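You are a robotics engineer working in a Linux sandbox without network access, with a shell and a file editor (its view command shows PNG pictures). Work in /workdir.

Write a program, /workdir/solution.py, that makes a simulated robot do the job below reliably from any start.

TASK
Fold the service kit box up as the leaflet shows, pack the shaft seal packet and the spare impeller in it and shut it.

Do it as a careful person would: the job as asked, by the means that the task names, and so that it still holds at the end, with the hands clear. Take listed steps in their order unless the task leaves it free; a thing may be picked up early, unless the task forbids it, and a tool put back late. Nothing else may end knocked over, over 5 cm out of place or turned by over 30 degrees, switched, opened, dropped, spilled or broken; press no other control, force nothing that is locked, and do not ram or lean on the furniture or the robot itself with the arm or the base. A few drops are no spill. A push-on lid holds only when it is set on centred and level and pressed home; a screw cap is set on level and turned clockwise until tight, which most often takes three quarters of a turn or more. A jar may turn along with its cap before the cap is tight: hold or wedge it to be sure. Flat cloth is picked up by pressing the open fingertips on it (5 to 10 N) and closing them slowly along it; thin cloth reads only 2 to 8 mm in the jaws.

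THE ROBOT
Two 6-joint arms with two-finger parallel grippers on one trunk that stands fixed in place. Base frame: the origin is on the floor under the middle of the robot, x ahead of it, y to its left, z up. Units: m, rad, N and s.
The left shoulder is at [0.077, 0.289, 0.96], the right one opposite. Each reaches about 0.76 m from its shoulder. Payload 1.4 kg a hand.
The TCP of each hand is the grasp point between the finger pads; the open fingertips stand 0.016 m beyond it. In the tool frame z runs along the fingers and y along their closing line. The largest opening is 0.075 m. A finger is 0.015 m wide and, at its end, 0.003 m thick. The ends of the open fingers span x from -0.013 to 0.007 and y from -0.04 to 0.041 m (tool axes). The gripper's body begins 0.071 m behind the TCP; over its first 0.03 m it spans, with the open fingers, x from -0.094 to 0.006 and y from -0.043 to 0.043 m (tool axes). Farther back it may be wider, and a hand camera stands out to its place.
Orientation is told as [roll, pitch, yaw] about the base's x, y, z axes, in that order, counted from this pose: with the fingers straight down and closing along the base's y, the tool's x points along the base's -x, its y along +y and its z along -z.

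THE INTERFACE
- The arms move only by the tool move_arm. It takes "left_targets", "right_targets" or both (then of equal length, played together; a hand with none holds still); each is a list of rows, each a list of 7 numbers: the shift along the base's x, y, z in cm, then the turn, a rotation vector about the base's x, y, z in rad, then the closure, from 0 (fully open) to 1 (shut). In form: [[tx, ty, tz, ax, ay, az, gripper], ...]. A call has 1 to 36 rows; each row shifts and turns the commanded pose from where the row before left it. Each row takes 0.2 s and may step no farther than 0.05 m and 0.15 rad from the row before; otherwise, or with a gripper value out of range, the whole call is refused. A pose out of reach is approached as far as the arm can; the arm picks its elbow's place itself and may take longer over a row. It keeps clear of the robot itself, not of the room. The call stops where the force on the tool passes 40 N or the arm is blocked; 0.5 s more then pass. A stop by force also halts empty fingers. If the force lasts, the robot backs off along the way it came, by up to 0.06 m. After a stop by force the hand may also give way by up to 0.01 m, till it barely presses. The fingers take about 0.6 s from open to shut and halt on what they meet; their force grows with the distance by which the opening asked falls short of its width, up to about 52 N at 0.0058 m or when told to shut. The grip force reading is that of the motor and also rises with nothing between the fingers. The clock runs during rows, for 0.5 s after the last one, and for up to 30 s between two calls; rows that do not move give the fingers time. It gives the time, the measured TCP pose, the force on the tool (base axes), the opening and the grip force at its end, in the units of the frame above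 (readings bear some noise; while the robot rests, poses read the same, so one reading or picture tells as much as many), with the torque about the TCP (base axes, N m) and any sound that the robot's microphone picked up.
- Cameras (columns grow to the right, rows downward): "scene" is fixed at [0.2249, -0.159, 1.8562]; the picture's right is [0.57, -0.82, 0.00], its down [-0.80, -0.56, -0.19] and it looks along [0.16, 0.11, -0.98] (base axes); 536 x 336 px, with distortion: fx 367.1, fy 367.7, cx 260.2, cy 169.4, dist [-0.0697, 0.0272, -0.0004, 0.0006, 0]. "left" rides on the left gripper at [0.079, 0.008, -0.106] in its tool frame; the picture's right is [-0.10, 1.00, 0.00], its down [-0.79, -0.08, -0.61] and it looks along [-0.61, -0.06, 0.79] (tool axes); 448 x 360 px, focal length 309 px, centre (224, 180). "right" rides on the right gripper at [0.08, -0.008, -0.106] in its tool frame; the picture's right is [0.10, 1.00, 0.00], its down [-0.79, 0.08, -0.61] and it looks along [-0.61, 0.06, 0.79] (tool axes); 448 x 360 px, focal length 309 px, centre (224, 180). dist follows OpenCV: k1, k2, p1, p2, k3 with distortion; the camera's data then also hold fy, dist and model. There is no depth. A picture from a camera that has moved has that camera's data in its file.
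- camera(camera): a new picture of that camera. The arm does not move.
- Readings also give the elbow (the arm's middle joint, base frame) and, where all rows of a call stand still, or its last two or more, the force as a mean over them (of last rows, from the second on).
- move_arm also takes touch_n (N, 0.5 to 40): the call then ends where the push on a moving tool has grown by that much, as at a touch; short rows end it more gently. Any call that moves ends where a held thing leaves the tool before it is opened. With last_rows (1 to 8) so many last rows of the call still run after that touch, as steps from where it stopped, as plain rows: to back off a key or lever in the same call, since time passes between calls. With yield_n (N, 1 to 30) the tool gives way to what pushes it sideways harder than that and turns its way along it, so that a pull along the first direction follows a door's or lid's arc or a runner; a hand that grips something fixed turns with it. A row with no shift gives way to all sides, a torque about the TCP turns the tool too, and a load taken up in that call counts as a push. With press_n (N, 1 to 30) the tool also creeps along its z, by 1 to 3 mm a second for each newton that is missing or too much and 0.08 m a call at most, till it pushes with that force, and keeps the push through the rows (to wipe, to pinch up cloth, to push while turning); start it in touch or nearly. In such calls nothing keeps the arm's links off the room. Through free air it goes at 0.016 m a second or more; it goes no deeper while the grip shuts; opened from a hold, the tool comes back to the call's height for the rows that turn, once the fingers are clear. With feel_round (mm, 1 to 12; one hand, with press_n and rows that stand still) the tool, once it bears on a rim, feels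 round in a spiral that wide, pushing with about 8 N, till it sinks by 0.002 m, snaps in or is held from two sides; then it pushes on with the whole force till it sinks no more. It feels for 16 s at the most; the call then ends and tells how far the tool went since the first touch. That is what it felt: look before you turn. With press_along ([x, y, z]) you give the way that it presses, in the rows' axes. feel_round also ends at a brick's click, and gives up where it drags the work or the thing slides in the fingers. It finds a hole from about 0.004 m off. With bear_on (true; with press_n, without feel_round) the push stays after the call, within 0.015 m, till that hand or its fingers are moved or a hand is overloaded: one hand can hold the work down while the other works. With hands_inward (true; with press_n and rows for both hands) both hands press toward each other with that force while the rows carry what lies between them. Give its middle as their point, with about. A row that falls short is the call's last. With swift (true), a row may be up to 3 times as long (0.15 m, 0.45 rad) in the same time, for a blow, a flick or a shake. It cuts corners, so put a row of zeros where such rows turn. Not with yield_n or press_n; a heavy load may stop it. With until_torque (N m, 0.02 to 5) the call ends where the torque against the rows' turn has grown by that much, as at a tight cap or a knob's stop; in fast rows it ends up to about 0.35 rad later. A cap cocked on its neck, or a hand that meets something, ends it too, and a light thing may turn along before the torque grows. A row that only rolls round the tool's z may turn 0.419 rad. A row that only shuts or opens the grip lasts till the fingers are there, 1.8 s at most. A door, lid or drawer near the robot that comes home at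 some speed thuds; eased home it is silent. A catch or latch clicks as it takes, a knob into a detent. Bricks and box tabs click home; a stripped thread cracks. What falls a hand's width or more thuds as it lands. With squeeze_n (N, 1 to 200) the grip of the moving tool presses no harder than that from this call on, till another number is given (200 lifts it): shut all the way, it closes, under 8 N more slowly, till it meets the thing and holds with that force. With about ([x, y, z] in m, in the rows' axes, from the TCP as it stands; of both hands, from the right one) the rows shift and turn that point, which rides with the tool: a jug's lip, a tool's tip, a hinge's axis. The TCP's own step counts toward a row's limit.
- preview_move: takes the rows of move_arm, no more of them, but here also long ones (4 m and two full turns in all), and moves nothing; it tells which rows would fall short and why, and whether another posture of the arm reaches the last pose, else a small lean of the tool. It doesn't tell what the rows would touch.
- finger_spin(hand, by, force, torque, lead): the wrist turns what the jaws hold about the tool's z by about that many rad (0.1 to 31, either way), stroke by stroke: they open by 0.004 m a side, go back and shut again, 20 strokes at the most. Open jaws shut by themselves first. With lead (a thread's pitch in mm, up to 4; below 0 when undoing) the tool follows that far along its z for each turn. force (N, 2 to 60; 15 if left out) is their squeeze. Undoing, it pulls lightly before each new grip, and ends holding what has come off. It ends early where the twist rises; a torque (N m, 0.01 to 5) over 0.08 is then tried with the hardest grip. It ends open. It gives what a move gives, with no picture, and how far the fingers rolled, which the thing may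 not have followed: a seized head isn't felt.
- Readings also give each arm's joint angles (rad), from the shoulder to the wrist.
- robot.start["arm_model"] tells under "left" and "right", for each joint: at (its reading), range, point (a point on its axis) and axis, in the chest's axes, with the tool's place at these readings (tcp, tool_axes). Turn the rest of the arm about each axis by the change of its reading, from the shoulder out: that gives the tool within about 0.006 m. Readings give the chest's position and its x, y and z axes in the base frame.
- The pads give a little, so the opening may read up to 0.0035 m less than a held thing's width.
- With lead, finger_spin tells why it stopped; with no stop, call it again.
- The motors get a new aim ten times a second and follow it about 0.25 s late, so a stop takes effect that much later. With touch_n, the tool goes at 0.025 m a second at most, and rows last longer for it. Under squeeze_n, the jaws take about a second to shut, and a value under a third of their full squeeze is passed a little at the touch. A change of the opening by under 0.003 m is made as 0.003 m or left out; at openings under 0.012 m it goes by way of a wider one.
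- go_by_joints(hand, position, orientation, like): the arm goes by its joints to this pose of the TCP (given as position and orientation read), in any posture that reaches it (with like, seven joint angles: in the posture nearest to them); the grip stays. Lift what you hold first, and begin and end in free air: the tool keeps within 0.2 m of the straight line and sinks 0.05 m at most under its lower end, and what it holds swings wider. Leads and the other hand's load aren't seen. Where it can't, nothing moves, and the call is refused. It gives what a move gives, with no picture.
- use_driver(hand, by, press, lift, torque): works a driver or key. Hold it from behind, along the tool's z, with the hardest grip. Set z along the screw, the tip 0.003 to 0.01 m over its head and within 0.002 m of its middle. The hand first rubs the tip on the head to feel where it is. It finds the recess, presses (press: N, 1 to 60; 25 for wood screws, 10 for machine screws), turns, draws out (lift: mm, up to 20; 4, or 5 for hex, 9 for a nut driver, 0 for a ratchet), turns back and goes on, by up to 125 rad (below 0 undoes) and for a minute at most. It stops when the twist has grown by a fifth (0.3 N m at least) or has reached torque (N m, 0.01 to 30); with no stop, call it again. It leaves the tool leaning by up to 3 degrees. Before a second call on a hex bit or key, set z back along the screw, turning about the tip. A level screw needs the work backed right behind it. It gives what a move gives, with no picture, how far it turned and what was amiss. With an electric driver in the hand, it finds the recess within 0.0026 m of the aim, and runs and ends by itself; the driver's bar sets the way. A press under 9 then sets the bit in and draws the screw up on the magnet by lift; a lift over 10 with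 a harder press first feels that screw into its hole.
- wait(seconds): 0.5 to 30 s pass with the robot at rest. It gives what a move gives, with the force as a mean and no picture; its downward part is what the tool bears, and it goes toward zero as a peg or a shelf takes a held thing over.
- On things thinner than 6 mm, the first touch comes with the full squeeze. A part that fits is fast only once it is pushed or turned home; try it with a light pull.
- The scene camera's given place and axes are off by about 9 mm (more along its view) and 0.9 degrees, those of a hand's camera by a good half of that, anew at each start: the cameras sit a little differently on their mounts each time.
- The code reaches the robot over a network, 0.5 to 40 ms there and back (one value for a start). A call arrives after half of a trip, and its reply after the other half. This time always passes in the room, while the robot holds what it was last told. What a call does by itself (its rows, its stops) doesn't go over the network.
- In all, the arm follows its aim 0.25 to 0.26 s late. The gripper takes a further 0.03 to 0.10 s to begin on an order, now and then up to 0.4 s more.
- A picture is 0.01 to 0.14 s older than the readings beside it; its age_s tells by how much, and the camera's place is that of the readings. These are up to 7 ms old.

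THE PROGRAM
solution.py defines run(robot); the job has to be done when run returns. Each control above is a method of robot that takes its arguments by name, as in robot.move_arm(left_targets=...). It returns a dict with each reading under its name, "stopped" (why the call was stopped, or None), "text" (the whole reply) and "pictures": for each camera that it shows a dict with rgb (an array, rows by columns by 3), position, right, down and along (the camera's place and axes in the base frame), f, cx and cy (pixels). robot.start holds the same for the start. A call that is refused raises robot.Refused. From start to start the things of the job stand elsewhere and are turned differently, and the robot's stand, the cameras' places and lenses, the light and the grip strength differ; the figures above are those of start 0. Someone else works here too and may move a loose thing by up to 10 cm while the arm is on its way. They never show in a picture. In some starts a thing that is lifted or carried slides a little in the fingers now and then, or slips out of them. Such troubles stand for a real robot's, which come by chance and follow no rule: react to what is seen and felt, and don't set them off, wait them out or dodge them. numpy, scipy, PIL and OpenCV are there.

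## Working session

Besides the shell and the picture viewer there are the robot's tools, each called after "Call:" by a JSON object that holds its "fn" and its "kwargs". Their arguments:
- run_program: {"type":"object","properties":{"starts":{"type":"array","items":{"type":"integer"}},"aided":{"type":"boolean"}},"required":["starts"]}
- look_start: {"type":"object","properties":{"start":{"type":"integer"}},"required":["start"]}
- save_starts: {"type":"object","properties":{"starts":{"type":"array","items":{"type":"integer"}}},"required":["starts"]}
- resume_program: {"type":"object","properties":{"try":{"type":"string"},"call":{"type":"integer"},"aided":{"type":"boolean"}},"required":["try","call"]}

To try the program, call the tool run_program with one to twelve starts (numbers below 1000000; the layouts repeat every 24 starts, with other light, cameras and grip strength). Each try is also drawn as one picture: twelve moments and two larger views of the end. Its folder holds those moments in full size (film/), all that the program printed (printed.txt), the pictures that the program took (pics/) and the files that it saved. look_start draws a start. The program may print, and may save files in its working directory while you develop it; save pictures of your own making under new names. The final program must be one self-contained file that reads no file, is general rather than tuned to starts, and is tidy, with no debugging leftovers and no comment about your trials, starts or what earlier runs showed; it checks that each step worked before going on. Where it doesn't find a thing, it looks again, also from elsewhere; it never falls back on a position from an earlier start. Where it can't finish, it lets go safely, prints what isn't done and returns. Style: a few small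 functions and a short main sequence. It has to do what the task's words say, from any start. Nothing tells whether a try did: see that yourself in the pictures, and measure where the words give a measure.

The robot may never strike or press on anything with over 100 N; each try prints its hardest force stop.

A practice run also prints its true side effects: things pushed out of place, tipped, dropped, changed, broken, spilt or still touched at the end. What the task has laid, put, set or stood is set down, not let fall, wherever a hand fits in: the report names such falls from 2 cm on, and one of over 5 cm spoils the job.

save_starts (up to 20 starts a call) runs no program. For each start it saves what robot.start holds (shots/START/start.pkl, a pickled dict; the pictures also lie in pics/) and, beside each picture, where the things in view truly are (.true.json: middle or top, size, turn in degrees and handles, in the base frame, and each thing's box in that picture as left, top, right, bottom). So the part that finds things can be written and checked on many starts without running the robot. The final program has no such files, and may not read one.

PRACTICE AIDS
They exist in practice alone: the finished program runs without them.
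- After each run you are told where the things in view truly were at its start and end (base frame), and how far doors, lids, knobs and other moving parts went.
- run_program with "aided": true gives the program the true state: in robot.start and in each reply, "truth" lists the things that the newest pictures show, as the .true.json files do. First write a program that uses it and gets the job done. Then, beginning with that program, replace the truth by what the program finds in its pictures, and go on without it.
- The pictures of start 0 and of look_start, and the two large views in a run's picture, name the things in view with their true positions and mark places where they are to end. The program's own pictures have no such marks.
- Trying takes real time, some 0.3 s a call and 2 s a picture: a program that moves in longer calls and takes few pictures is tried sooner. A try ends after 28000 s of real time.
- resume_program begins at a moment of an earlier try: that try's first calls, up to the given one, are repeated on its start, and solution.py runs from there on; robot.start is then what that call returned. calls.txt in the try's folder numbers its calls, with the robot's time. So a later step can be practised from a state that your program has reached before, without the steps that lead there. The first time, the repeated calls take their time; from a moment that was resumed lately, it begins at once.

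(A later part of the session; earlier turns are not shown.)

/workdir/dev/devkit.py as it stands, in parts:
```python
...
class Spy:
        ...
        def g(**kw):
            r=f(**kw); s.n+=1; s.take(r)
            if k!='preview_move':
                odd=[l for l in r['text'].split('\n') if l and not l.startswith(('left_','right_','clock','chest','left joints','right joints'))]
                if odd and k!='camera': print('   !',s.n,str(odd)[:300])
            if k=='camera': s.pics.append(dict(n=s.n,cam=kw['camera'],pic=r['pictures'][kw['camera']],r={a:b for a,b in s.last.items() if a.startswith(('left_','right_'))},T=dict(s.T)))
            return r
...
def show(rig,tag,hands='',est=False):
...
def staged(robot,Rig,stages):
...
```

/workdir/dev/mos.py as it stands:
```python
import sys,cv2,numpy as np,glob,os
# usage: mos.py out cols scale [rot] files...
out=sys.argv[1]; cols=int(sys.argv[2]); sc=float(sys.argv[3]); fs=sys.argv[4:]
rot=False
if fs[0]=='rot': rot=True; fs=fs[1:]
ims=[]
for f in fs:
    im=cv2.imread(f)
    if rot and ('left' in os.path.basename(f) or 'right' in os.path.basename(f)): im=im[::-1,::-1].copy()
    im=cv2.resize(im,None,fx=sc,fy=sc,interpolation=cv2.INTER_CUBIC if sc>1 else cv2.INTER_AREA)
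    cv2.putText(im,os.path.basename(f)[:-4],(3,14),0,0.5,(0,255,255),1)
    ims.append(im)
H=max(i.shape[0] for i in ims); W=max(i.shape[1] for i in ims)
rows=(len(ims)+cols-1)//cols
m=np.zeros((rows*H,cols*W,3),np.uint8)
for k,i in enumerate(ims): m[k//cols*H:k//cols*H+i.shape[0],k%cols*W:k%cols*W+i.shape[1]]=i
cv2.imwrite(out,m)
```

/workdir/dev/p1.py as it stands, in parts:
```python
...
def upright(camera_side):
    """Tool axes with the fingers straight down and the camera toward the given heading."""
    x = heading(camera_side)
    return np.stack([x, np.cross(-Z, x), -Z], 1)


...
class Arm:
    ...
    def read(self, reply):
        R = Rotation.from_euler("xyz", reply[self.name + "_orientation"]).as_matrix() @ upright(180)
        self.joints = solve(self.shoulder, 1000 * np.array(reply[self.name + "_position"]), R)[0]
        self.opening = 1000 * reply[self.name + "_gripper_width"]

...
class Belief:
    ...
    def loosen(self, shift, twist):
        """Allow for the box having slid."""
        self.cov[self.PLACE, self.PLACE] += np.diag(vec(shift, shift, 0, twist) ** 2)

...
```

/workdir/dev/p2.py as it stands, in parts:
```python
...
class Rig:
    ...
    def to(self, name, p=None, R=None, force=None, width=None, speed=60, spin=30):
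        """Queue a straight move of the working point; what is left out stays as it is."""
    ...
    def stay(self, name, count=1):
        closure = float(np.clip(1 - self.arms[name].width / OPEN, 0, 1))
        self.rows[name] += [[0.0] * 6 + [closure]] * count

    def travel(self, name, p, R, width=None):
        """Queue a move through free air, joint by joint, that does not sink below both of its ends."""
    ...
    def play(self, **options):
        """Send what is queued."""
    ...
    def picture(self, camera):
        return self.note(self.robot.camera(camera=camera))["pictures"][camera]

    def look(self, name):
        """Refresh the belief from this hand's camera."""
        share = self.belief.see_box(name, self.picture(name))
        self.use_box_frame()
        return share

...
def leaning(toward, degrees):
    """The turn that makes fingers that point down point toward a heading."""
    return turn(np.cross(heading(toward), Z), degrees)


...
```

```bash
cd /workdir; cat dev/p2.py; echo -----; cat dev/devkit.py; echo -----; cat solution.py; echo ----; cat dev/last.sh
```

```text
from p1 import *


# ---------------------------------------------------------------- moving

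class Rig:
    """The robot: moves are queued for each hand, in the box frame, and then played together."""

    def __init__(self, robot):
        self.robot = robot
        self.belief = Belief(robot.start)
        self.arms = self.belief.arms
        self.rows = {name: [] for name in HANDS}
        self.origin, self.axes = np.zeros(3), np.eye(3)

    def use_box_frame(self):
        self.origin, self.axes = self.belief.origin, self.belief.axes

    def at(self, name, commanded=False):
        """Place and axes of the hand's working point in the box frame."""
        arm = self.arms[name]
        p, R = arm.pose(arm.aim if commanded else None)
        return (p - self.origin) @ self.axes, self.axes.T @ R

    def push(self, name):
        return self.arms[name].push() @ self.axes

    def to(self, name, p=None, R=None, force=None, width=None, speed=60, spin=30):
        """Queue a straight move of the working point; what is left out stays as it is."""
        arm = self.arms[name]
        p0, R0 = self.at(name, commanded=True)
        force0, width0 = arm.force @ self.axes, arm.width
        shift = np.zeros(3) if p is None else p - p0
        rotation = np.zeros(3) if R is None else logm(R @ R0.T)
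        more = np.zeros(3) if force is None else force - force0
        seconds = np.linalg.norm([shift / speed, rotation / (spin * DEG), more / 15], axis=1).max()
        count = max(1, int(np.ceil(seconds / 0.2)))
        for u in np.arange(1, count + 1) / count:
            self.rows[name].append(arm.row(
                self.origin + self.axes @ (p0 + u * shift), self.axes @ expm(u * rotation) @ R0,
                self.axes @ (force0 + u * more), width0 if width is None else width0 + u * (width - width0)))

    def stay(self, name, count=1):
        closure = float(np.clip(1 - self.arms[name].width / OPEN, 0, 1))
        self.rows[name] += [[0.0] * 6 + [closure]] * count

    def travel(self, name, p, R, width=None):
        """Queue a move through free air, joint by joint, that does not sink below both of its ends."""
        arm = self.arms[name]
        start = arm.aim + arm.slack(arm.aim)
        goal = solve(arm.shoulder, self.origin + self.axes @ (p - R @ arm.point), self.axes @ R)[0]
        share = np.linspace(0, 1, 25)
        poses = [chain(arm.shoulder, start + u * (goal - start))[:2] for u in share]
        length = sum(max(np.linalg.norm(b[0] - a[0]) / 36, np.linalg.norm(logm(b[1] @ a[1].T)) / 0.11)
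                     for a, b in zip(poses, poses[1:]))
        count = int(length * 1.15) + 1
        for u in np.arange(1, count + 1) / count:
            tcp, axes = chain(arm.shoulder, start + u * (goal - start))[:2]
            self.rows[name].append(arm.row(tcp + axes @ arm.point, axes, np.zeros(3),
                                           arm.width if width is None else width))

    def play(self, **options):
        """Send what is queued."""
        count = max(map(len, self.rows.values()))
        for name in HANDS:
            if self.rows[name]:
                self.stay(name, count - len(self.rows[name]))
        rows, self.rows = {n: r for n, r in self.rows.items() if r}, {name: [] for name in HANDS}
        for i in range(0, count, 36):
            reply = self.note(self.robot.move_arm(**{n + "_targets": r[i:i + 36] for n, r in rows.items()}, **options))
            if reply["stopped"] or "out of reach" in reply["text"]:
                for name in rows:
                    self.arms[name].rest()
                raise Stuck("a move was cut short: " + str(reply["stopped"] or reply["text"][:300]))

    def note(self, reply):
        for name, arm in self.arms.items():
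            if name + "_position" in reply:
                arm.read(reply)
        return reply

    def picture(self, camera):
        return self.note(self.robot.camera(camera=camera))["pictures"][camera]

    def look(self, name):
        """Refresh the belief from this hand's camera."""
        share = self.belief.see_box(name, self.picture(name))
        self.use_box_frame()
        return share

    def joints_for(self, name, p, R):
        """Joint angles and reach margin for poses of the fingertips in the box frame."""
        return solve(self.arms[name].shoulder, self.origin + (p - R @ TIP) @ self.axes.T, self.axes @ R)


def leaning(toward, degrees):
    """The turn that makes fingers that point down point toward a heading."""
    return turn(np.cross(heading(toward), Z), degrees)


def calibrate(rig, name):
    """Look at the flat blank from several postures to learn where this arm and its camera truly are."""
    axes = np.array([leaning(toward, lean) @ upright(side) for lean in (10, 28)
                     for toward in range(0, 360, 45) for side in range(0, 360, 30)])
    places = 110 * Z - 40 * axes[:, :, 2] * [1, 1, 0]
    joints, margin = rig.joints_for(name, places, axes)
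    usable = np.flatnonzero((margin > 0.12) & (np.abs(joints[:, 5]) < 1.4))
    wrists = joints[usable, 3:] * [1, 1, 0.5]
    chosen = [np.linalg.norm(wrists - wrists.mean(0), axis=1).argmin()]
    while len(chosen) < 5:
        chosen.append(np.linalg.norm(wrists[:, None] - wrists[chosen], axis=2).min(1).argmax())
    pictures = []
    for i in sorted(usable[chosen], key=lambda i: joints[i, 5]):
        rig.travel(name, places[i], axes[i], width=OPEN)
        rig.stay(name)
        rig.play()
        pictures.append(rig.picture(name))
        print(name, rig.belief.see_box(name, pictures[-1]))
    rig.belief.see_fingertips(name, pictures)
    rig.use_box_frame()
-----
import sys,os,pickle,glob,time,numpy as np,cv2
np.set_printoptions(precision=1,suppress=True,linewidth=220)
SHORT={'left side':'side-','right side':'side+','left front ear':'front ear-','right front ear':'front ear+','left back ear':'back ear-','right back ear':'back ear+',
 'front wall':'front','wall top':'top','inner wall':'inner','back wall':'back','lid':'lid','lid flap':'flap','left lid wing':'wing-','right lid wing':'wing+'}
AB={'side-':'s-','side+':'s+','front ear-':'fe-','front ear+':'fe+','back ear-':'be-','back ear+':'be+','front':'fr','top':'tp','inner':'in','back':'bk','lid':'ld','flap':'fl','wing-':'w-','wing+':'w+'}
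class Spy:
    "wraps the robot: counts calls, keeps the truth"
    def __init__(s,robot):
        s.r=robot; s.start=robot.start; s.Refused=robot.Refused; s.T={}; s.n=0; s.pics=[]; s.take(robot.start)
    def take(s,r):
        if 'clock' in r: s.clock=r['clock']
        if 'left_position' in r: s.last=r
        t=r.get('truth',[]); t=t if isinstance(t,list) else t['things']
        for x in t: n=x['name'].replace('service kit box ',''); s.T[SHORT.get(n,n)]=x
    def __getattr__(s,k):
        f=getattr(s.r,k)
        def g(**kw):
            r=f(**kw); s.n+=1; s.take(r)
            if k!='preview_move':
                odd=[l for l in r['text'].split('\n') if l and not l.startswith(('left_','right_','clock','chest','left joints','right joints'))]
                if odd and k!='camera': print('   !',s.n,str(odd)[:300])
            if k=='camera': s.pics.append(dict(n=s.n,cam=kw['camera'],pic=r['pictures'][kw['camera']],r={a:b for a,b in s.last.items() if a.startswith(('left_','right_'))},T=dict(s.T)))
            return r
        return g
    def ang(s,n): return s.T[n]['now']
    def box(s): b=s.T['service kit box']; return np.array(b['centre'])*1000,b['yaw']
def show(rig,tag,hands='',est=False):
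    s=rig.robot; o=[f'[{s.n} {s.clock:.0f}s] {tag}']
    for h,a in rig.arms.items():
        if h[0] in hands: o.append(f"{h[0]}:{rig.at(h)[0]} P{rig.push(h)} w{a.opening:.1f} g{s.last[h+'_grasp_force']}")
    if 'service kit box' in s.T:
        c,y=s.box(); o.append(f"box{c.round().astype(int)} {y:.0f} t{s.T['service kit box']['tilt']}")
        o.append(' '.join(f"{AB[n]}={t['now']:.0f}" for n,t in s.T.items() if abs(t.get('now',0))>0.9))
    if est: o.append(f"| est{rig.belief.x[:4]} "+' '.join(f"{AB[n]}={rig.belief.angle(n):.0f}" for n in AB if abs(rig.belief.angle(n))>0.9))
    print(*o)
def key(r): return f"{r['clock']:.1f}_"+'_'.join(f'{v:.3f}' for v in list(r['left_position'])+list(r['right_position']))
def staged(robot,Rig,stages):
    "runs the stages; after each one a checkpoint is saved, which a resumed run picks up"
    sys.stdout=open('log.txt','w',buffering=1)
    spy=Spy(robot); first=0; rig=None
    if robot.start['clock']>0:
        best=None
        for f in glob.glob('/workdir/dev/ck/*.key'):
            v=np.loadtxt(f); d=abs(v[0]-spy.clock)*0.003+np.abs(v[1:]-np.r_[spy.last['left_position'],spy.last['right_position']]).sum()
            if best is None or d<best[0]: best=(d,f)
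        print('resume',best); rig,name,spy.T,spy.n=pickle.load(open(best[1][:-4]+'.pkl','rb')); rig.robot=spy; spy.take(robot.start); rig.note(robot.start)
        for h,a in rig.arms.items(): a.cal=rig.belief.x[rig.belief.CAL[h]]
        first=[f.__name__ for f in stages].index(name)+1
    else: rig=Rig(spy)
    try:
        for f in stages[first:]:
            f(rig); spy.take(spy.wait(seconds=0.5)); show(rig,'== '+f.__name__,est=True)
            rig.robot=None; p=f"/workdir/dev/ck/{os.path.basename(os.getcwd())}_{f.__name__}"
            pickle.dump((rig,f.__name__,spy.T,spy.n),open(p+'.pkl','wb')); rig.robot=spy
            np.savetxt(p+'.key',np.r_[spy.clock,spy.last['left_position'],spy.last['right_position']])
    except Exception:
        import traceback; print(traceback.format_exc()[-1500:]); show(rig,'failed','lr',True)
    pickle.dump(spy.pics,open('pics.pkl','wb'))
-----
import sys; sys.path.insert(0,'/workdir/dev')
from p2 import *
from devkit import *
def truebox(g):
    c,yaw=g.robot.box(); g.belief.x[:2]=c[:2]; g.belief.x[3]=yaw; g.use_box_frame()
def calib(g):
    truebox(g)
    for h in HANDS:
        home=g.at(h); calibrate(g,h); print(g.arms[h].cal[:10]/DEG,g.arms[h].cal[10:13])
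        g.travel(h,*home); g.play()
def pusher(g,h,p,lean):
    d=(g.origin+g.axes@p-g.arms[h].shoulder)@g.axes; az=np.arctan2(d[1],d[0])/DEG
    return leaning(az,lean)@upright(az+180)
def drag(g):
    P={'left':vec(0,150,3),'right':vec(-40,-120,3)}
    d=(vec(420,100,0)-g.origin*[1,1,0])@g.axes; dy=35-g.belief.x[3]; T=turn(Z,dy)
    for h,p in P.items(): g.travel(h,p+60*Z,pusher(g,h,p,25),width=0)
    g.play()
    for h,p in P.items(): g.to(h,p+10*Z); g.to(h,p,speed=25); g.to(h,force=-7*Z); g.stay(h)
    g.play(); show(g,'down','lr'); p0={h:g.at(h)[0] for h in P}
    n=12
    for k in range(1,n+1):
        for h,p in P.items():
            q=turn(Z,dy*k/n)@p+d*k/n
            g.to(h,q,force=-7*Z+2.5*unit(q-g.at(h,True)[0])*(k<n),speed=200)
    g.play(); show(g,'dragged','lr'); p1={h:g.at(h)[0] for h in P}
    for h in P: g.to(h,force=0*Z); g.to(h,g.at(h,True)[0]+90*Z,speed=100,width=75); g.stay(h)
    g.play()
    u,v=p0['left']-p0['right'],p1['left']-p1['right']; an=(np.arctan2(v[1],v[0])-np.arctan2(u[1],u[0]))/DEG
    g.belief.x[:2]+=(g.axes@(p1['left']-turn(Z,an)@p0['left']))[:2]; g.belief.x[3]+=an; g.belief.loosen(6,3); show(g,'guess','',1); print(g.look('right'),g.look('left'))
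    g.travel('right',vec(-250,-200,200),pusher(g,'right',vec(-250,-200,200),10)); g.play()
def wall(g,m,h='left',cs=90,lean=0):
    a=g.arms[h]; name='side'+'+-'[m<0]
    H=lambda t: turn(-m*Y,t)@turn(X,lean)@upright(cs)
    a.point=TIP
    g.travel(h,vec(m*107,0,80),H(-4),width=75); g.stay(h); g.play(); print(g.look(h))
    inner=-m*np.sign(H(0)[0,1])
    for k in range(4):
        a.point=vec(0,inner*37.5,16)
        g.to(h,vec(m*73,0,14),H(-4)); g.to(h,vec(m*73,0,3),speed=25); g.to(h,force=-18*Z); g.play(); show(g,'down',h[0])
        g.to(h,width=0); g.stay(h,5); g.play(squeeze_n=12); show(g,'sq',h[0])
        if k: g.picture(h)
        if a.opening<15: break
        a.point=vec(0,inner*a.opening/2,16)
        g.to(h,R=H(14),spin=20); g.play(); show(g,'half',h[0])
        g.to(h,R=H(33),spin=20); g.play(); show(g,'turned',h[0])
        g.to(h,force=0*Z); g.to(h,g.at(h,True)[0]+8*Z,width=75); g.stay(h,2); g.play(); show(g,'open',h[0])
        a.point=TIP; g.to(h,vec(m*107,0,70),H(-4)); g.stay(h); g.play(); g.belief.loosen(5,1); g.belief.expect(name,g.robot.ang(name),2); print(g.look(h)); show(g,'look','',1)
    a.point=TIP
    g.to(h,force=-6*Z); g.stay(h,3); g.play(squeeze_n=40); show(g,'clamp',h[0])
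    for t in(5,12,19):
        g.to(h,R=H(t),spin=20); g.stay(h); g.play(); show(g,f't{t} '+str(logm(g.at(h)[1]@H(0).T)/DEG),h[0])
    g.to(h,force=0*Z); g.to(h,R=H(0)); g.to(h,width=40); g.stay(h,2); g.to(h,g.at(h,True)[0]+75*Z); g.stay(h); g.play(); show(g,'off',h[0])
    g.belief.loosen(8,2); g.belief.expect(name,g.robot.ang(name),2); print(g.look(h))
def wall1(g): wall(g,1)
def run(robot): staged(robot,Rig,[calib,drag,wall1])
----
#!/bin/bash
# prints log of newest run and makes a mosaic of its pictures
cd /workdir; R=$(ls -d runs/*/ | sort -V | tail -1); echo $R
cat $R/log.txt 2>/dev/null | cut -c1-260 | tail -${4:-80}
python3 dev/mos.py dev/out/m.png ${1:-4} ${2:-0.9} rot $(ls $R/pics/*.png | grep -v /000_ | tail -${3:-12})
```

```bash
cd /workdir; cat dev/t8.py; cat dev/dbg.py; cat dev/mos.py; ls runs | tail; ls dev/ck; python3 - <<'E'
import json
t=json.load(open('shots/21/pics/000_scene.true.json'))
print(json.dumps(t)[:6000])
E
```

```text
import sys; sys.path.insert(0,'/workdir/dev')
from p1 import *
np.set_printoptions(precision=2,suppress=True,linewidth=200)
SH={'left':vec(60,300,960),'right':vec(60,-300,960)}
def feas(h,poses,c,yaw):
    Q=turn(Z,yaw); m=9
    for p,R in poses:
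        Rw=Q@R; m=np.minimum(m,solve(SH[h],c+Q@p-Rw@TIP,np.broadcast_to(Rw,c.shape[:-1]+(3,3)))[1])
    return m
def about(axis,t,pivot,p,R): T=turn(axis,t); return pivot+T@(p-pivot),T@R
S={}
for m in(1,-1):
  for cs in (90,270):
    S[f'side{m} c{cs}']=[about(-m*Y,t,vec(m*78,0,3),vec(m*108,0,3),upright(cs)) for t in(-4,35)]+[about(-m*Y,t,vec(m*86,0,0),vec(m*86,0,25),upright(cs)) for t in(-35,22)]
S['front']=[(vec(0,-186,0),turn(X,10)@upright(180)),(vec(0,-60,110),upright(180)),(vec(0,-73,20),upright(180))]
for cs in(0,180): S[f'tip60 c{cs}']=[about(-X,t,vec(0,76,0),vec(0,-73,20),upright(cs)) for t in(0,30,60)]
for al in(55,70,85):
  for m in(1,-1):
    ps=[]
    for w in(0,55,110):
        p,R=about(-m*Y,w,vec(m*82,0,0),vec(m*107,232,1.5),np.stack([-m*X,np.cross(-Y,-m*X),-Y],1))
        ps.append(about(X,al,vec(0,76,0),p,R))
    S[f'wing{m} a{al}']=ps
for al in(40,55):
  for cs in(1,-1):
    ps=[]
    for w in(0,55,115):
        p,R=about(X,w,vec(0,272,0),vec(0,290,1.5),np.stack([cs*X,np.cross(-Y,cs*X),-Y],1)); ps.append(about(X,al,vec(0,76,0),p,R))
    S[f'flap a{al} c{cs}']=ps
xs=np.arange(300,561,40); ys=np.arange(-80,201,40)
C=np.stack(np.meshgrid(xs,ys,[740],indexing='ij'),-1)[:,:,0].astype(float)
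print('rows x',xs,'cols y',ys)
yaws=(-30,0,20,40,60)
for n,ps in S.items():
  for h in HANDS:
    F=[feas(h,ps,C,y) for y in yaws]
    if max((f>0.05).sum() for f in F)<6: continue
    print(n,h,yaws)
    for i in range(len(xs)): print('   ',xs[i],'  '.join(''.join('#' if v>0.15 else '+' if v>0.03 else '.' for v in f[i]) for f in F))
import numpy as np,cv2
def overlay(B,name=None):
    view,uv,ok=B.last_fit[:3]
    im=cv2.resize(view.rgb.astype(np.uint8),None,fx=2,fy=2,interpolation=cv2.INTER_CUBIC).copy()
    for (u,v),o in zip(uv,ok): cv2.circle(im,(int(round(2*u+0.5)),int(round(2*v+0.5))),1,(0,255,0) if o else (255,0,0),-1)
    return im[::-1,::-1].copy()
def mosaic(ims,cols,scale=1,path='/workdir/dev/out/m.png'):
    ims=[cv2.resize(i,None,fx=scale,fy=scale,interpolation=cv2.INTER_AREA) for i in ims]
    h=max(i.shape[0] for i in ims);w=max(i.shape[1] for i in ims)
    ims=[np.pad(i,((0,h-i.shape[0]),(0,w-i.shape[1]),(0,0))) for i in ims]
    while len(ims)%cols: ims.append(ims[0]*0)
    cv2.imwrite(path,np.vstack([np.hstack(ims[i:i+cols]) for i in range(0,len(ims),cols)])[...,::-1])
import sys,cv2,numpy as np,glob,os
# usage: mos.py out cols scale [rot] files...
out=sys.argv[1]; cols=int(sys.argv[2]); sc=float(sys.argv[3]); fs=sys.argv[4:]
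rot=False
if fs[0]=='rot': rot=True; fs=fs[1:]
ims=[]
for f in fs:
    im=cv2.imread(f)
    if rot and ('left' in os.path.basename(f) or 'right' in os.path.basename(f)): im=im[::-1,::-1].copy()
    im=cv2.resize(im,None,fx=sc,fy=sc,interpolation=cv2.INTER_CUBIC if sc>1 else cv2.INTER_AREA)
    cv2.putText(im,os.path.basename(f)[:-4],(3,14),0,0.5,(0,255,255),1)
    ims.append(im)
H=max(i.shape[0] for i in ims); W=max(i.shape[1] for i in ims)
rows=(len(ims)+cols-1)//cols
m=np.zeros((rows*H,cols*W,3),np.uint8)
for k,i in enumerate(ims): m[k//cols*H:k//cols*H+i.shape[0],k%cols*W:k%cols*W+i.shape[1]]=i
cv2.imwrite(out,m)
012_start21
013_start21
014_start21
015_start21
016_start21
017_start21
018_start21
019_start21
020_start21
021_start21
019_start21_calib.key
019_start21_calib.pkl
020_start21_drag.key
020_start21_drag.pkl
020_start21_wall1.key
020_start21_wall1.pkl
021_start21_drag.key
021_start21_drag.pkl
{"time_s": 0.0, "things": [{"name": "service kit box", "centre": [0.501, 0.055, 0.741], "size": [0.173, 0.153, 0.003], "yaw": 19.0, "tilt": 0, "foot_top_z": [0.74, 0.743], "box": [235, 155, 292, 216]}, {"name": "shaft seal packet", "centre": [0.767, -0.179, 0.749], "size": [0.07, 0.05, 0.018], "yaw": -83.0, "tilt": 0, "foot_top_z": [0.74, 0.758], "box": [354, 113, 380, 135]}, {"name": "service kit box inside", "top": [0.5, 0.056, 0.743], "size": [0.146, 0.116], "yaw": 19.0}, {"name": "spare impeller", "centre": [0.632, -0.221, 0.748], "size": [0.054, 0.054, 0.016], "yaw": -42.0, "tilt": 0, "foot_top_z": [0.74, 0.756], "box": [360, 161, 379, 180]}, {"name": "service kit box lid flap", "centre": [0.407, 0.334, 0.741], "handles": [[0.402, 0.348, 0.741]], "moves": "turns", "axis": [0.95, 0.32, 0.0], "pivot": [0.414, 0.313, 0.741], "now": 0.0, "shut_open": [90.0, 0.0], "box": [147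, 159, 167, 212]}, {"name": "service kit box left front ear", "centre": [0.426, -0.079, 0.741], "handles": [[0.443, -0.097, 0.741]], "moves": "turns", "axis": [-0.95, -0.32, 0.0], "pivot": [0.416, -0.051, 0.741], "now": -0.0, "shut_open": [90.0, 0.0], "box": [290, 216, 313, 234]}, {"name": "service kit box lid", "centre": [0.436, 0.245, 0.741], "moves": "turns", "axis": [0.95, 0.32, 0.0], "pivot": [0.459, 0.177, 0.741], "now": 0.0, "shut_open": [90.0, 0.0], "box": [163, 157, 217, 215]}, {"name": "service kit box left side", "centre": [0.393, 0.018, 0.741], "moves": "turns", "axis": [-0.32, 0.95, 0.0], "pivot": [0.419, 0.027, 0.741], "now": -0.0, "shut_open": [90.0, 0.0], "box": [235, 215, 291, 234]}, {"name": "service kit box left lid wing", "centre": [0.339, 0.216, 0.741], "handles": [[0.319, 0.222, 0.741]], "moves": "turns", "axis": [-0.32, 0.95, 0.0], "pivot": [0.359, 0.219, 0.741], "now": 0.0, "shut_open": [90.0, 0.0], "box": [166, 214, 213, 231]}, {"name": "service kit box right lid wing", "centre": [0.532, 0.281, 0.741], "handles": [[0.544, 0.298, 0.741]], "moves": "turns", "axis": [0.32, -0.95, 0.0], "pivot": [0.514, 0.272, 0.741], "now": 0.0, "shut_open": [90.0, 0.0], "box": [169, 142, 215, 157]}, {"name": "service kit box inner wall", "centre": [0.552, -0.1, 0.741], "handles": [[0.558, -0.117, 0.741]], "moves": "turns", "axis": [-0.95, -0.32, 0.0], "pivot": [0.544, -0.075, 0.741], "now": -0.0, "shut_open": [90.0, 0.0], "box": [311, 156, 333, 214]}, {"name": "service kit box wall top", "centre": [0.543, -0.072, 0.741], "moves": "turns", "axis": [-0.95, -0.32, 0.0], "pivot": [0.542, -0.068, 0.741], "now": -0.0, "shut_open": [90.0, 0.0], "box": [308, 156, 313, 214]}, {"name": "service kit box front wall", "centre": [0.534, -0.043, 0.741], "moves": "turns", "axis":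 [-0.95, -0.32, 0.0], "pivot": [0.525, -0.018, 0.741], "now": -0.0, "shut_open": [90.0, 0.0], "box": [289, 154, 312, 216]}, {"name": "service kit box left back ear", "centre": [0.361, 0.116, 0.741], "handles": [[0.364, 0.141, 0.741]], "moves": "turns", "axis": [0.95, 0.32, 0.0], "pivot": [0.369, 0.088, 0.741], "now": 0.0, "shut_open": [90.0, 0.0], "box": [214, 216, 236, 234]}, {"name": "service kit box back wall", "centre": [0.468, 0.152, 0.741], "moves": "turns", "axis": [0.95, 0.32, 0.0], "pivot": [0.476, 0.127, 0.741], "now": -0.0, "shut_open": [90.0, 0.0], "box": [215, 155, 235, 216]}, {"name": "service kit box right back ear", "centre": [0.575, 0.188, 0.741], "handles": [[0.564, 0.208, 0.741]], "moves": "turns", "axis": [0.95, 0.32, 0.0], "pivot": [0.585, 0.16, 0.741], "now": 0.0, "shut_open": [90.0, 0.0], "box": [216, 139, 237, 155]}]}
```

Call:
{"fn": "look_start", "kwargs": {"start": 21}}

```text
clock: 0.0
left_position: [0.3513, 0.4907, 0.9535]
left_orientation: [0.016, 0.0, 0.004]
left_contact_force: [-0.5, 0.2, 0.0]
left_ft_torque: [0.03, -0.04, -0.03]
left_gripper_width: 0.075
left_grasp_force: 0.0
left_joint angles: [-0.511, 0.436, 0.0, 1.396, 1.3, 1.585, -0.508]
left_elbow: [0.175, 0.364, 1.1989]
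right_position: [0.2849, -0.1734, 1.0046]
right_orientation: [0.01, -0.003, 0.004]
right_contact_force: [0.8, 0.2, 0.1]
right_ft_torque: [0.0, -0.03, -0.02]
right_gripper_width: 0.075
right_grasp_force: 0.1
right_joint angles: [0.436, 0.093, 0.0, 1.63, 1.41, 1.562, 0.433]
right_elbow: [0.0998, -0.281, 1.2228]
chest position: [-0.0001, -0.0, 0.96]
chest axes: [[1.0, -0.0002, 0.0], [0.0002, 1.0, 0.0], [0.0, 0.0, 1.0]]
pictures: runs/022_start21/pics/000_scene.png, runs/022_start21/pics/000_right.png, runs/022_start21/pics/000_left.png
```

View /workdir/runs/022_start21/pics/000_scene.png

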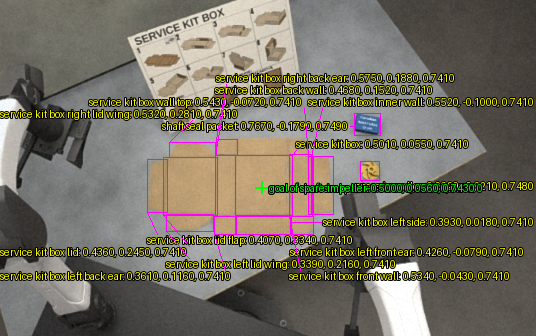

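```bash
cd /workdir; python3 dev/t8.py | head -130
```

```text
rows x [300 340 380 420 460 500 540] cols y [-80 -40   0  40  80 120 160 200]
side1 c90 left (-30, 0, 20, 40, 60)
    300 ........  ........  ......++  +#######  ########
    340 ........  ........  ........  ...+++++  .#######
    380 ........  ........  ........  ........  .+######
    420 ........  ........  ........  ........  ...+++..
    460 ........  ........  ........  ........  ........
    500 ........  ........  ........  ........  ........
    540 ........  ........  ........  ........  ........
side-1 c90 left (-30, 0, 20, 40, 60)
    300 .+##+...  +######+  ########  ..######  ....####
    340 ..+#+...  .+#####+  +#######  ..######  ....####
    380 ...+#+..  ..+#####  .+######  ..######  ....+###
    420 ....+#++  ....+###  ...#####  ...#####  .....###
    460 .....++#  ......++  .....++#  ....####  .....###
    500 .......+  ........  ........  ......++  ......##
    540 ........  ........  ........  ........  ........
side-1 c90 right (-30, 0, 20, 40, 60)
    300 ........  ........  ........  ..+#+...  ###+....
    340 ........  ........  ........  ++#+....  ##+.....
    380 ........  ........  ++......  #++.....  #+......
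    420 ........  ........  ++......  +.......  +.......
    460 ........  ........  ........  ........  ........
    500 ........  ........  ........  ........  ........
    540 ........  ........  ........  ........  ........
side-1 c270 left (-30, 0, 20, 40, 60)
    300 ........  ........  ........  ........  ........
    340 .+#+....  ........  ........  ........  ........
    380 ..+#++++  ........  ........  ........  ........
    420 ....+###  .......+  ........  ........  ........
    460 ......++  ......+#  ........  ........  ........
    500 ........  ........  ........  ........  ........
    540 ........  ........  ........  ........  ........
side-1 c270 right (-30, 0, 20, 40, 60)
    300 ####....  ####+...  ####....  .+#+....  ..++....
    340 ####....  ###+....  ###.....  .#+.....  .+#+....
    380 ####....  ##+.....  #+......  ++......  .++.....
    420 ##+.....  +.......  +.......  +.......  ........
    460 +.......  ........  ........  ........  ........
    500 ........  ........  ........  ........  ........
    540 ........  ........  ........  ........  ........
front left (-30, 0, 20, 40, 60)
    300 ...#####  .....###  .....+##  ......##  .....+##
    340 ...#####  .....+##  ......+#  .......+  ........
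    380 ....####  ......##  ........  ........  ........
    420 ....+###  .......#  ........  ........  ........
    460 .....###  ........  ........  ........  ........
    500 ......##  ........  ........  ........  ........
    540 ........  ........  ........  ........  ........
front right (-30, 0, 20, 40, 60)
    300 ########  #######.  ######..  #####+..  ###.....
    340 #######.  ######..  #####+..  ####+...  #.......
    380 ######+.  #####...  ####....  ##+.....  ........
    420 #####+..  ####....  ###.....  ........  ........
    460 ####+...  ##+.....  #.......  ........  ........
    500 ##+.....  +.......  ........  ........  ........
    540 +.......  ........  ........  ........  ........
tip60 c0 left (-30, 0, 20, 40, 60)
    300 ........  ........  ###++...  .##+....  .###+...
    340 ........  ........  .##+....  .###+...  .+###+..
    380 ........  ........  .+++....  ..###++.  ..###++.
    420 ........  ........  ..+.....  ...###+.  ...+###+
    460 ........  ........  ........  ....#++.  .....###
    500 ........  ........  ........  .....+..  ......+#
    540 ........  ........  ........  ........  ........
tip60 c180 left (-30, 0, 20, 40, 60)
    300 +#####+.  .#######  .#######  ###++++#  +##+....
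    340 .###+...  .+######  .+######  .#######  +###+...
    380 ..++....  ..+#####  ..+#####  ..######  .+###+++
    420 ........  ...+####  ....####  ...+####  ...#####
    460 ........  .....###  .....+##  .....+##  .....###
    500 ........  .......+  ........  ........  ........
    540 ........  ........  ........  ........  ........
tip60 c180 right (-30, 0, 20, 40, 60)
    300 ........  ........  ........  ........  ##+.....
    340 ........  ........  ........  ........  ###.....
    380 ........  ........  ........  ........  ###.....
    420 ........  ........  ........  ........  ##......
    460 ........  ........  ........  ........  ........
    500 ........  ........  ........  ........  ........
    540 ........  ........  ........  ........  ........
wing1 a55 left (-30, 0, 20, 40, 60)
    300 ........  #####...  ######+.  ########  +#+#####
    340 ........  ####+...  #######.  ########  ########
    380 ........  ####+...  #######+  ########  ########
    420 ........  ++++....  #######+  ########  ########
    460 ........  ........  ########  ########  ########
    500 ........  ........  ######..  ########  ########
    540 ........  ........  +++.....  ########  ########
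wing-1 a55 left (-30, 0, 20, 40, 60)
    300 ........  ........  ###+....  ######..  ########
    340 ........  ........  ###+....  #######.  ########
    380 ........  ........  ###.....  #####++.  ########
    420 ........  ........  ##......  ######+.  ########
    460 ........  ........  #+......  ######..  ########
    500 ........  ........  +.......  #####+..  ########
    540 ........  ........  ........  #####+..  ########
wing1 a70 left (-30, 0, 20, 40, 60)
    300 ........  #######.  ########  ########  ########
    340 ........  #######+  ########  ########  ########
    380 ........  +#####++  ########  ########  ########
    420 ........  ........  ########  ########  ########
    460 ........  ........  +######+  ########  ########
    500 ........  ........  ........  ########  ########
    540 ........  ........  ........  .#######  ########
wing-1 a70 left (-30, 0, 20, 40, 60)
    300 ........  +.......  ######..  ########  ########
    340 ........  ........  #####...  ########  ########
    380 ........  ........  ####....  ########  ########
    420 ........  ........  ##+.....  #######+  ########
    460 ........  ........  #+......  ######+.  ########
    500 ........  ........  ++......  ######+.  ########
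    540 ........  ........  +.......  #####+..  +#######
wing1 a85 left (-30, 0, 20, 40, 60)
    300 ....++..  +#######  ########  ########  ########
    340 ........  ..######  ########  ########  ########
    380 ........  ....++++  .+######  ########  ########
    420 ........  ........  ...+####  +#######  ########
    460 ........  ........  ........  ..++####  .#######
    500 ........  ........  ........  ........  ..+#####
    540 ........  ........  ........  ........  ........
wing-1 a85 left (-30, 0, 20, 40, 60)
    300 ........  #++.....  #######.  ########  ########
    340 ........  +.......  ######..  ########  +#######
    380 ........  ........  #####...  ########  .#######
    420 ........  ........  ###+....  ########  .+######
    460 ........  ........  +#++....  .######+  ..######
    500 ........  ........  .++.....  ..#####+  ...#####
    540 ........  ........  ........  ...+##+.  ....####
```

```bash
cd /workdir; rm dev/ck/020_*; sed -i 's/def wall1(g): wall(g,1)/def wall1(g): wall(g,-1)/' solution.py; cat runs/021_start21/log.txt | head -30
```

```text
resume (np.float64(0.0007000000000000339), '/workdir/dev/ck/019_start21_calib.key')
[25 44s] down l:[ -1.6 148.8   4.5] P[  1.1  -0.3 -10. ] w0.0 g40.8 r:[ -40.2 -120.6    4. ] P[ 1.   0.3 -8.9] w0.0 g45.1 box[501  55 742] 19 t0 
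[26 47s] dragged l:[-101.1  216.7    5.7] P[-2.1  1.4 -2.8] w0.0 g40.8 r:[-61.2 -57.4   5.5] P[-0.3  1.9 -7.5] w0.0 g45.7 box[438  99 742] 31 t0 
[27 49s] guess box[437 101 742] 31 t0  | est[429.3  96.2 741.4  33.6] 
1.0 0.9724770642201835
[31 53s] == drag box[437 101 742] 31 t0  | est[440.6  88.4 742.2  29.4] 
0.0
Traceback (most recent call last):
  File "/workdir/dev/devkit.py", line 52, in staged
    f(rig); spy.take(spy.wait(seconds=0.5)); show(rig,'== '+f.__name__,est=True)
    ~^^^^^
  File "solution.py", line 55, in wall1
    def wall1(g): wall(g,1)
                  ~~~~^^^^^
  File "solution.py", line 40, in wall
    g.to(h,vec(m*73,0,14),H(-4)); g.to(h,vec(m*73,0,3),speed=25); g.to(h,force=-18*Z); g.play(); show(g,'down',h[0])
    ~~~~^^^^^^^^^^^^^^^^^^^^^^^^
  File "/workdir/dev/p2.py", line 39, in to
    self.rows[name].append(arm.row(
                           ~~~~~~~^
  File "/workdir/dev/p1.py", line 289, in row
    raise Stuck(f"a pose is out of the {self.name} arm's reach")
p1.Stuck: a pose is out of the left arm's reach

[33 56s] failed l:[57.5 15.9 44.9] P[ 0.  -0.3  2.4] w75.0 g0.1 r:[-250.1 -200.1  200.1] P[-0.2  0.1  0.1] w75.0 g0.1 box[437 101 742] 31 t0  | est[440.6  88.4 742.2  29.4] 
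```

Call:
{"fn": "resume_program", "kwargs": {"try": "021_start21", "call": 31, "aided": true}}

```text
start 21: the program ran to its end; ended at 140 s after 40 calls; force stops 0; side effects: none; picture: runs/023_start21/film.png
truly, at the start (base frame, m): service kit box middle [0.501, 0.055, 0.741], turned 19.0 degrees; shaft seal packet middle [0.767, -0.179, 0.749], turned -83.0 degrees; service kit box inside top [0.5, 0.056, 0.743], turned 19.0 degrees; spare impeller middle [0.632, -0.221, 0.748], turned -42.0 degrees; service kit box lid flap middle [0.407, 0.334, 0.741], turned to 0.0 degrees (shut 90.0, open 0.0); service kit box left front ear middle [0.426, -0.079, 0.741], turned to -0.0 degrees (shut 90.0, open 0.0); service kit box lid middle [0.436, 0.245, 0.741], turned to 0.0 degrees (shut 90.0, open 0.0); service kit box left side middle [0.393, 0.018, 0.741], turned to -0.0 degrees (shut 90.0, open 0.0); service kit box left lid wing middle [0.339, 0.216, 0.741], turned to 0.0 degrees (shut 90.0, open 0.0); service kit box right lid wing middle [0.532, 0.281, 0.741], turned to 0.0 degrees (shut 90.0, open 0.0); service kit box inner wall middle [0.552, -0.1, 0.741], turned to -0.0 degrees (shut 90.0, open 0.0); service kit box wall top middle [0.543, -0.072, 0.741], turned to -0.0 degrees (shut 90.0, open 0.0); service kit box front wall middle [0.534, -0.043, 0.741], turned to -0.0 degrees (shut 90.0, open 0.0); service kit box left back ear middle [0.361, 0.116, 0.741], turned to 0.0 degrees (shut 90.0, open 0.0); service kit box back wall middle [0.468, 0.152, 0.741], turned to -0.0 degrees (shut 90.0, open 0.0); service kit box right back ear middle [0.575, 0.188, 0.741], turned to 0.0 degrees (shut 90.0, open 0.0)
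truly, at the end (base frame, m): service kit box middle [0.432, 0.099, 0.741], turned 32.0 degrees; shaft seal packet middle [0.767, -0.179, 0.749], turned -83.0 degrees; service kit box inside top [0.431, 0.101, 0.743], turned 32.0 degrees; spare impeller middle [0.632, -0.221, 0.748], turned -42.0 degrees; service kit box left side middle [0.34, 0.041, 0.756], turned to 32.6 degrees (shut 90.0, open 0.0); service kit box left front ear middle [0.395, -0.045, 0.756], turned to 0.1 degrees (shut 90.0, open 0.0); service kit box left back ear middle [0.286, 0.128, 0.756], turned to 0.2 degrees (shut 90.0, open 0.0); service kit box front wall middle [0.487, 0.012, 0.742], turned to 0.2 degrees (shut 90.0, open 0.0); service kit box back wall middle [0.377, 0.187, 0.741], turned to 0.0 degrees (shut 90.0, open 0.0); service kit box wall top middle [0.503, -0.014, 0.742], turned to 0.2 degrees (shut 90.0, open 0.0); service kit box inner wall middle [0.519, -0.039, 0.742], turned to -0.0 degrees (shut 90.0, open 0.0); service kit box left lid wing middle [0.237, 0.218, 0.742], turned to 0.4 degrees (shut 90.0, open 0.0); service kit box right side middle [0.528, 0.159, 0.742], turned to 0.2 degrees (shut 90.0, open 0.0); service kit box lid middle [0.325, 0.27, 0.741], turned to -0.0 degrees (shut 90.0, open 0.0); service kit box right front ear middle [0.583, 0.072, 0.742], turned to 0.3 degrees (shut 90.0, open 0.0); service kit box right back ear middle [0.474, 0.246, 0.742], turned to 0.2 degrees (shut 90.0, open 0.0)
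truly, parts that move: service kit box lid flap turns from 90 (shut) to 0 (open) degrees: 0 at the start, 0 to 0.6 on the way, 0.6 at the end; service kit box left front ear turns from 90 (shut) to 0 (open) degrees: -0 at the start, -0 to 0.1 on the way, 0.1 at the end; service kit box lid turns from 90 (shut) to 0 (open) degrees: 0 at the start, -0.2 to 0 on the way, -0 at the end; service kit box left side turns from 90 (shut) to 0 (open) degrees: -0 at the start, -0 to 65.1 on the way, 32.6 at the end; service kit box left lid wing turns from 90 (shut) to 0 (open) degrees: 0 at the start, 0 to 0.4 on the way, 0.4 at the end; service kit box right lid wing turns from 90 (shut) to 0 (open) degrees: 0 at the start, 0 to 0.3 on the way, 0.3 at the end; service kit box inner wall turns from 90 (shut) to 0 (open) degrees: -0 at the start, -0 to -0 on the way, -0 at the end; service kit box wall top turns from 90 (shut) to 0 (open) degrees: -0 at the start, -0 to 0.4 on the way, 0.2 at the end
```

```bash
cd /workdir; dev/last.sh
```

```text
runs/023_start21/
resume (np.float64(0.00039999999999995595), '/workdir/dev/ck/021_start21_drag.key')
1.0
[34 59s] down l:[-73.8  -0.8   3.5] P[ -0.8  -1.2 -11.8] w74.5 g0.1 box[437 101 742] 31 t0 
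[35 66s] sq l:[-78.1  -1.1   3.2] P[  0.5  -0.6 -14.9] w61.5 g7.8 box[433  98 741] 30 t0 
[36 67s] half l:[-82.6  -0.7   2.8] P[  0.7   0.7 -19. ] w56.9 g8.3 box[433  98 741] 30 t0 s-=18
[37 70s] turned l:[-75.   -2.5  -5.4] P[ -0.5   0.8 -18. ] w29.4 g0.1 box[434  98 741] 31 t0 s-=7
[38 72s] open l:[-79.1  -3.2  11.8] P[-0.6  0.5 -2.9] w74.9 g0.0 box[435  99 742] 31 t0 s-=7
0.9714285714285714
[40 74s] look box[435  99 742] 31 t0 s-=7 | est[441.   84.5 741.1  29.2] s-=7
[41 77s] down l:[-74.   -0.4   3.1] P[ -0.9  -1.3 -11.5] w74.4 g0.2 box[435  99 742] 31 t0 s-=7
[42 84s] sq l:[-78.   -0.4   3. ] P[  0.3  -0.6 -14.3] w63.2 g8.8 box[430  96 741] 30 t0 s-=7
[44 86s] half l:[-81.4  -0.4   2.6] P[  0.6   0.7 -19.6] w57.6 g9.8 box[431  96 741] 30 t0 s-=25
[45 88s] turned l:[-82.2  -0.9  -0.6] P[  0.9   0.6 -16.7] w49.1 g10.3 box[433  97 741] 31 t0 s-=42
[46 90s] open l:[-82.2  -2.2  11.2] P[ 0.3  0.4 -1.5] w74.6 g0.0 box[434  99 741] 31 t0 s-=18
0.9857142857142858
[48 92s] look box[434  99 741] 31 t0 s-=18 | est[440.3  84.4 741.1  29.3] s-=17
[49 96s] down l:[-73.8  -0.5   3.1] P[ -0.9  -1.2 -11.6] w74.0 g0.1 box[434  99 741] 31 t0 s-=18
[50 102s] sq l:[-78.3  -0.8   3. ] P[  0.5  -0.4 -15. ] w58.1 g9.4 box[429  96 741] 31 t0 s-=18
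[52 104s] half l:[-85.   -1.1   2. ] P[  0.8   0.7 -19.5] w50.7 g4.2 box[431  96 741] 31 t0 s-=35
[53 105s] turned l:[-84.3  -1.3   0. ] P[  0.7   0.6 -17.5] w47.2 g12.6 box[431  97 741] 31 t0 s-=54
[54 108s] open l:[-86.4  -1.7  10.9] P[ 0.3  0.4 -3.1] w75.0 g0.0 box[433  99 741] 31 t0 s-=25
0.9714285714285714
[56 110s] look box[433  99 741] 31 t0 s-=25 | est[439.5  83.6 741.1  29.7] s-=24
[57 113s] down l:[-73.8  -0.3   2.9] P[ -1.1  -1.3 -10.9] w74.5 g0.1 box[433  99 741] 31 t0 s-=25
[58 120s] sq l:[-78.4  -0.4   2.8] P[  0.4  -0.3 -14.7] w56.9 g7.3 box[426  94 741] 31 t0 s-=26
[60 122s] half l:[-86.3  -0.8   1.3] P[  0.8   0.7 -19.6] w44.5 g9.8 box[428  95 741] 31 t0 s-=45
[61 124s] turned l:[-84.4  -0.7  -0.6] P[  0.5   0.7 -18. ] w42.5 g15.2 box[428  95 741] 31 t0 s-=65
[62 126s] open l:[-86.   -0.5  11.2] P[ 0.3 -0.  -2.3] w75.0 g0.1 box[432  99 741] 32 t0 s-=33
0.9859154929577465
[64 128s] look box[432  99 741] 32 t0 s-=33 | est[438.9  84.6 741.1  30.4] s-=31
[65 130s] clamp l:[-105.6   -1.8   65.2] P[-0.4  0.1 -2.4] w75.0 g0.2 box[432  99 741] 32 t0 s-=33
[66 131s] t5 [0.7 5.2 0.1] l:[-105.4    1.    55.5] P[-0.3  0.  -0.8] w75.0 g0.0 box[432  99 741] 32 t0 s-=33
[67 132s] t12 [ 0.7 11.5 -0.3] l:[-103.2   -0.1   53.7] P[-0.3  0.  -1.3] w75.0 g0.1 box[432  99 741] 32 t0 s-=33
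[68 134s] t19 [ 0.  17.8 -0.4] l:[-100.2   -1.8   53.2] P[-0.5  0.3 -1.3] w75.0 g0.1 box[432  99 741] 32 t0 s-=33
[69 139s] off l:[-105.    -0.1  143. ] P[-0.4 -0.4  1.2] w40.3 g0.0 box[432  99 741] 32 t0 s-=33
0.9767441860465116
[71 140s] == wall1 box[432  99 741] 32 t0 s-=33 | est[437.7  85.7 741.1  30.5] s-=32
```

```bash
cd /workdir; python3 - <<'E'
s=open('solution.py').read()
s=s.replace("def run(robot): staged(robot,Rig,[calib,drag,wall1])","""def over(g):
    a=g.arms['right']; a.point=TIP
    g.travel('left',vec(30,60,70),leaning(-50,25)@upright(130),width=0); g.to('left',vec(30,60,12)); g.to('left',vec(30,60,3),speed=25); g.to('left',force=-12*Z); g.play(); show(g,'hold','l')
    R=leaning(0,38)@upright(180)
    g.travel('right',vec(-165,-45,60),R,width=0); g.stay('right'); g.play(); g.belief.loosen(2,1); print(g.look('right'))
    arc=lambda t,r: vec(-86.5-r*np.cos(t*DEG)-4*np.sin(t*DEG),-45,1.5+r*np.sin(t*DEG)-4*np.cos(t*DEG))
    g.to('right',vec(-150,-45,10)); g.to('right',vec(-133,-45,12)); g.play(); show(g,'under','r')
    for top,hold in((90,0),(90,10),(110,0),(130,0),(150,0),(170,0)):
        for t in np.arange(40,top+1,10): g.to('right',arc(t,44))
        g.stay('right',2); g.play(); show(g,f'top{top}','r'); g.picture('right')
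        if hold: g.robot.wait(seconds=hold)
        for t in np.arange(top,39,-10): g.to('right',arc(t,44))
        g.play(); show(g,'back','')
    g.robot.wait(seconds=20); show(g,'later')
def run(robot): staged(robot,Rig,[calib,drag,wall1,over])""")
open('solution.py','w').write(s)
E
```

```text
(no output)
```

Call:
{"fn": "resume_program", "kwargs": {"try": "023_start21", "call": 71, "aided": true}}

```text
start 21: the program ran to its end; ended at 213 s after 25 calls; force stops 0; side effects: kit box is still touched; picture: runs/024_start21/film.png
truly, at the start (base frame, m): service kit box middle [0.501, 0.055, 0.741], turned 19.0 degrees; shaft seal packet middle [0.767, -0.179, 0.749], turned -83.0 degrees; service kit box inside top [0.5, 0.056, 0.743], turned 19.0 degrees; spare impeller middle [0.632, -0.221, 0.748], turned -42.0 degrees; service kit box lid flap middle [0.407, 0.334, 0.741], turned to 0.0 degrees (shut 90.0, open 0.0); service kit box left front ear middle [0.426, -0.079, 0.741], turned to -0.0 degrees (shut 90.0, open 0.0); service kit box lid middle [0.436, 0.245, 0.741], turned to 0.0 degrees (shut 90.0, open 0.0); service kit box left side middle [0.393, 0.018, 0.741], turned to -0.0 degrees (shut 90.0, open 0.0); service kit box left lid wing middle [0.339, 0.216, 0.741], turned to 0.0 degrees (shut 90.0, open 0.0); service kit box right lid wing middle [0.532, 0.281, 0.741], turned to 0.0 degrees (shut 90.0, open 0.0); service kit box inner wall middle [0.552, -0.1, 0.741], turned to -0.0 degrees (shut 90.0, open 0.0); service kit box wall top middle [0.543, -0.072, 0.741], turned to -0.0 degrees (shut 90.0, open 0.0); service kit box front wall middle [0.534, -0.043, 0.741], turned to -0.0 degrees (shut 90.0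, open 0.0); service kit box left back ear middle [0.361, 0.116, 0.741], turned to 0.0 degrees (shut 90.0, open 0.0); service kit box back wall middle [0.468, 0.152, 0.741], turned to -0.0 degrees (shut 90.0, open 0.0); service kit box right back ear middle [0.575, 0.188, 0.741], turned to 0.0 degrees (shut 90.0, open 0.0)
truly, at the end (base frame, m): service kit box middle [0.452, 0.105, 0.741], turned 41.0 degrees; shaft seal packet middle [0.767, -0.179, 0.749], turned -83.0 degrees; service kit box inside top [0.451, 0.106, 0.743], turned 41.0 degrees; spare impeller middle [0.632, -0.221, 0.748], turned -42.0 degrees; service kit box back wall middle [0.384, 0.183, 0.741], turned to 0.1 degrees (shut 90.0, open 0.0); service kit box left side middle [0.375, 0.039, 0.764], turned to 56.7 degrees (shut 90.0, open 0.0); service kit box right back ear middle [0.471, 0.256, 0.742], turned to 0.2 degrees (shut 90.0, open 0.0); service kit box left front ear middle [0.442, -0.039, 0.764], turned to 0.1 degrees (shut 90.0, open 0.0); service kit box right side middle [0.538, 0.178, 0.742], turned to 0.2 degrees (shut 90.0, open 0.0); service kit box left back ear middle [0.308, 0.117, 0.764], turned to 0.1 degrees (shut 90.0, open 0.0); service kit box lid middle [0.32, 0.257, 0.742], turned to -0.1 degrees (shut 90.0, open 0.0); service kit box right lid wing middle [0.396, 0.326, 0.742], turned to 0.3 degrees (shut 90.0, open 0.0); service kit box front wall middle [0.519, 0.026, 0.742], turned to 0.1 degrees (shut 90.0, open 0.0); service kit box right front ear middle [0.604, 0.101, 0.742], turned to 0.2 degrees (shut 90.0, open 0.0); service kit box left lid wing middle [0.241, 0.193, 0.742], turned to 0.3 degrees (shut 90.0, open 0.0); service kit box wall top middle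 [0.539, 0.004, 0.742], turned to 0.2 degrees (shut 90.0, open 0.0)
truly, parts that move: service kit box lid flap turns from 90 (shut) to 0 (open) degrees: 0 at the start, 0 to 0.6 on the way, 0.6 at the end; service kit box left front ear turns from 90 (shut) to 0 (open) degrees: -0 at the start, -0 to 0.1 on the way, 0.1 at the end; service kit box lid turns from 90 (shut) to 0 (open) degrees: 0 at the start, -0.2 to 0 on the way, -0.1 at the end; service kit box left side turns from 90 (shut) to 0 (open) degrees: -0 at the start, -0 to 101 on the way, 56.7 at the end; service kit box left lid wing turns from 90 (shut) to 0 (open) degrees: 0 at the start, 0 to 0.4 on the way, 0.3 at the end; service kit box right lid wing turns from 90 (shut) to 0 (open) degrees: 0 at the start, 0 to 0.3 on the way, 0.3 at the end; service kit box inner wall turns from 90 (shut) to 0 (open) degrees: -0 at the start, -0 to -0 on the way, -0 at the end; service kit box wall top turns from 90 (shut) to 0 (open) degrees: -0 at the start, -0 to 0.4 on the way, 0.2 at the end
```

```bash
cd /workdir; dev/last.sh
```

```text
runs/024_start21/
resume (np.float64(0.0003000000000000294), '/workdir/dev/ck/023_start21_wall1.key')
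[72 145s] hold l:[30.6 61.3  3.6] P[  0.7  -0.4 -14.4] w0.0 g12.8 box[432  99 741] 32 t0 s-=33
0.8317757009345794
[75 149s] under r:[-136.1  -44.4    8.8] P[ 0.4 -0.2 -0. ] w0.0 g45.5 box[432  99 741] 32 t0 s-=30
[76 151s] top90 r:[-108.2  -45.4   37. ] P[ 4.7  0.3 -3.7] w0.0 g45.6 box[433  99 741] 32 t0 s-=71
[78 153s] back box[433  99 741] 32 t0 s-=43
[79 155s] top90 r:[-107.5  -45.8   37.9] P[ 4.1  0.2 -3.4] w0.0 g45.6 box[433  99 741] 32 t0 s-=71
[82 168s] back box[433 100 741] 32 t0 s-=44
[83 170s] top110 r:[-88.5 -45.8  34.7] P[ 1.8 -0.  -0.2] w0.0 g45.3 box[434 100 741] 32 t0 s-=92
[85 172s] back box[434 100 741] 32 t0 s-=46
[86 175s] top130 r:[-85.1 -46.4  22. ] P[ 2.9 -0.1 -0.1] w0.0 g45.2 box[435  99 741] 33 t0 s-=98
[88 178s] back box[436  99 741] 33 t0 s-=51
[89 181s] top150 r:[-76.7 -47.2  11.5] P[ 4.2  0.2 -1.6] w0.0 g45.2 box[442 101 741] 36 t0 s-=100
[91 184s] back box[443 101 741] 36 t0 s-=55
[92 188s] top170 r:[-64.9 -48.6   4.5] P[ 5.1  0.7 -3.9] w0.0 g45.5 box[452 105 741] 41 t0 s-=101
[94 191s] back box[452 105 741] 41 t0 s-=57
[95 212s] later box[452 105 741] 41 t0 s-=57
[96 213s] == over box[452 105 741] 41 t0 s-=57 | est[438.   84.7 741.3  31.1] s-=32
```

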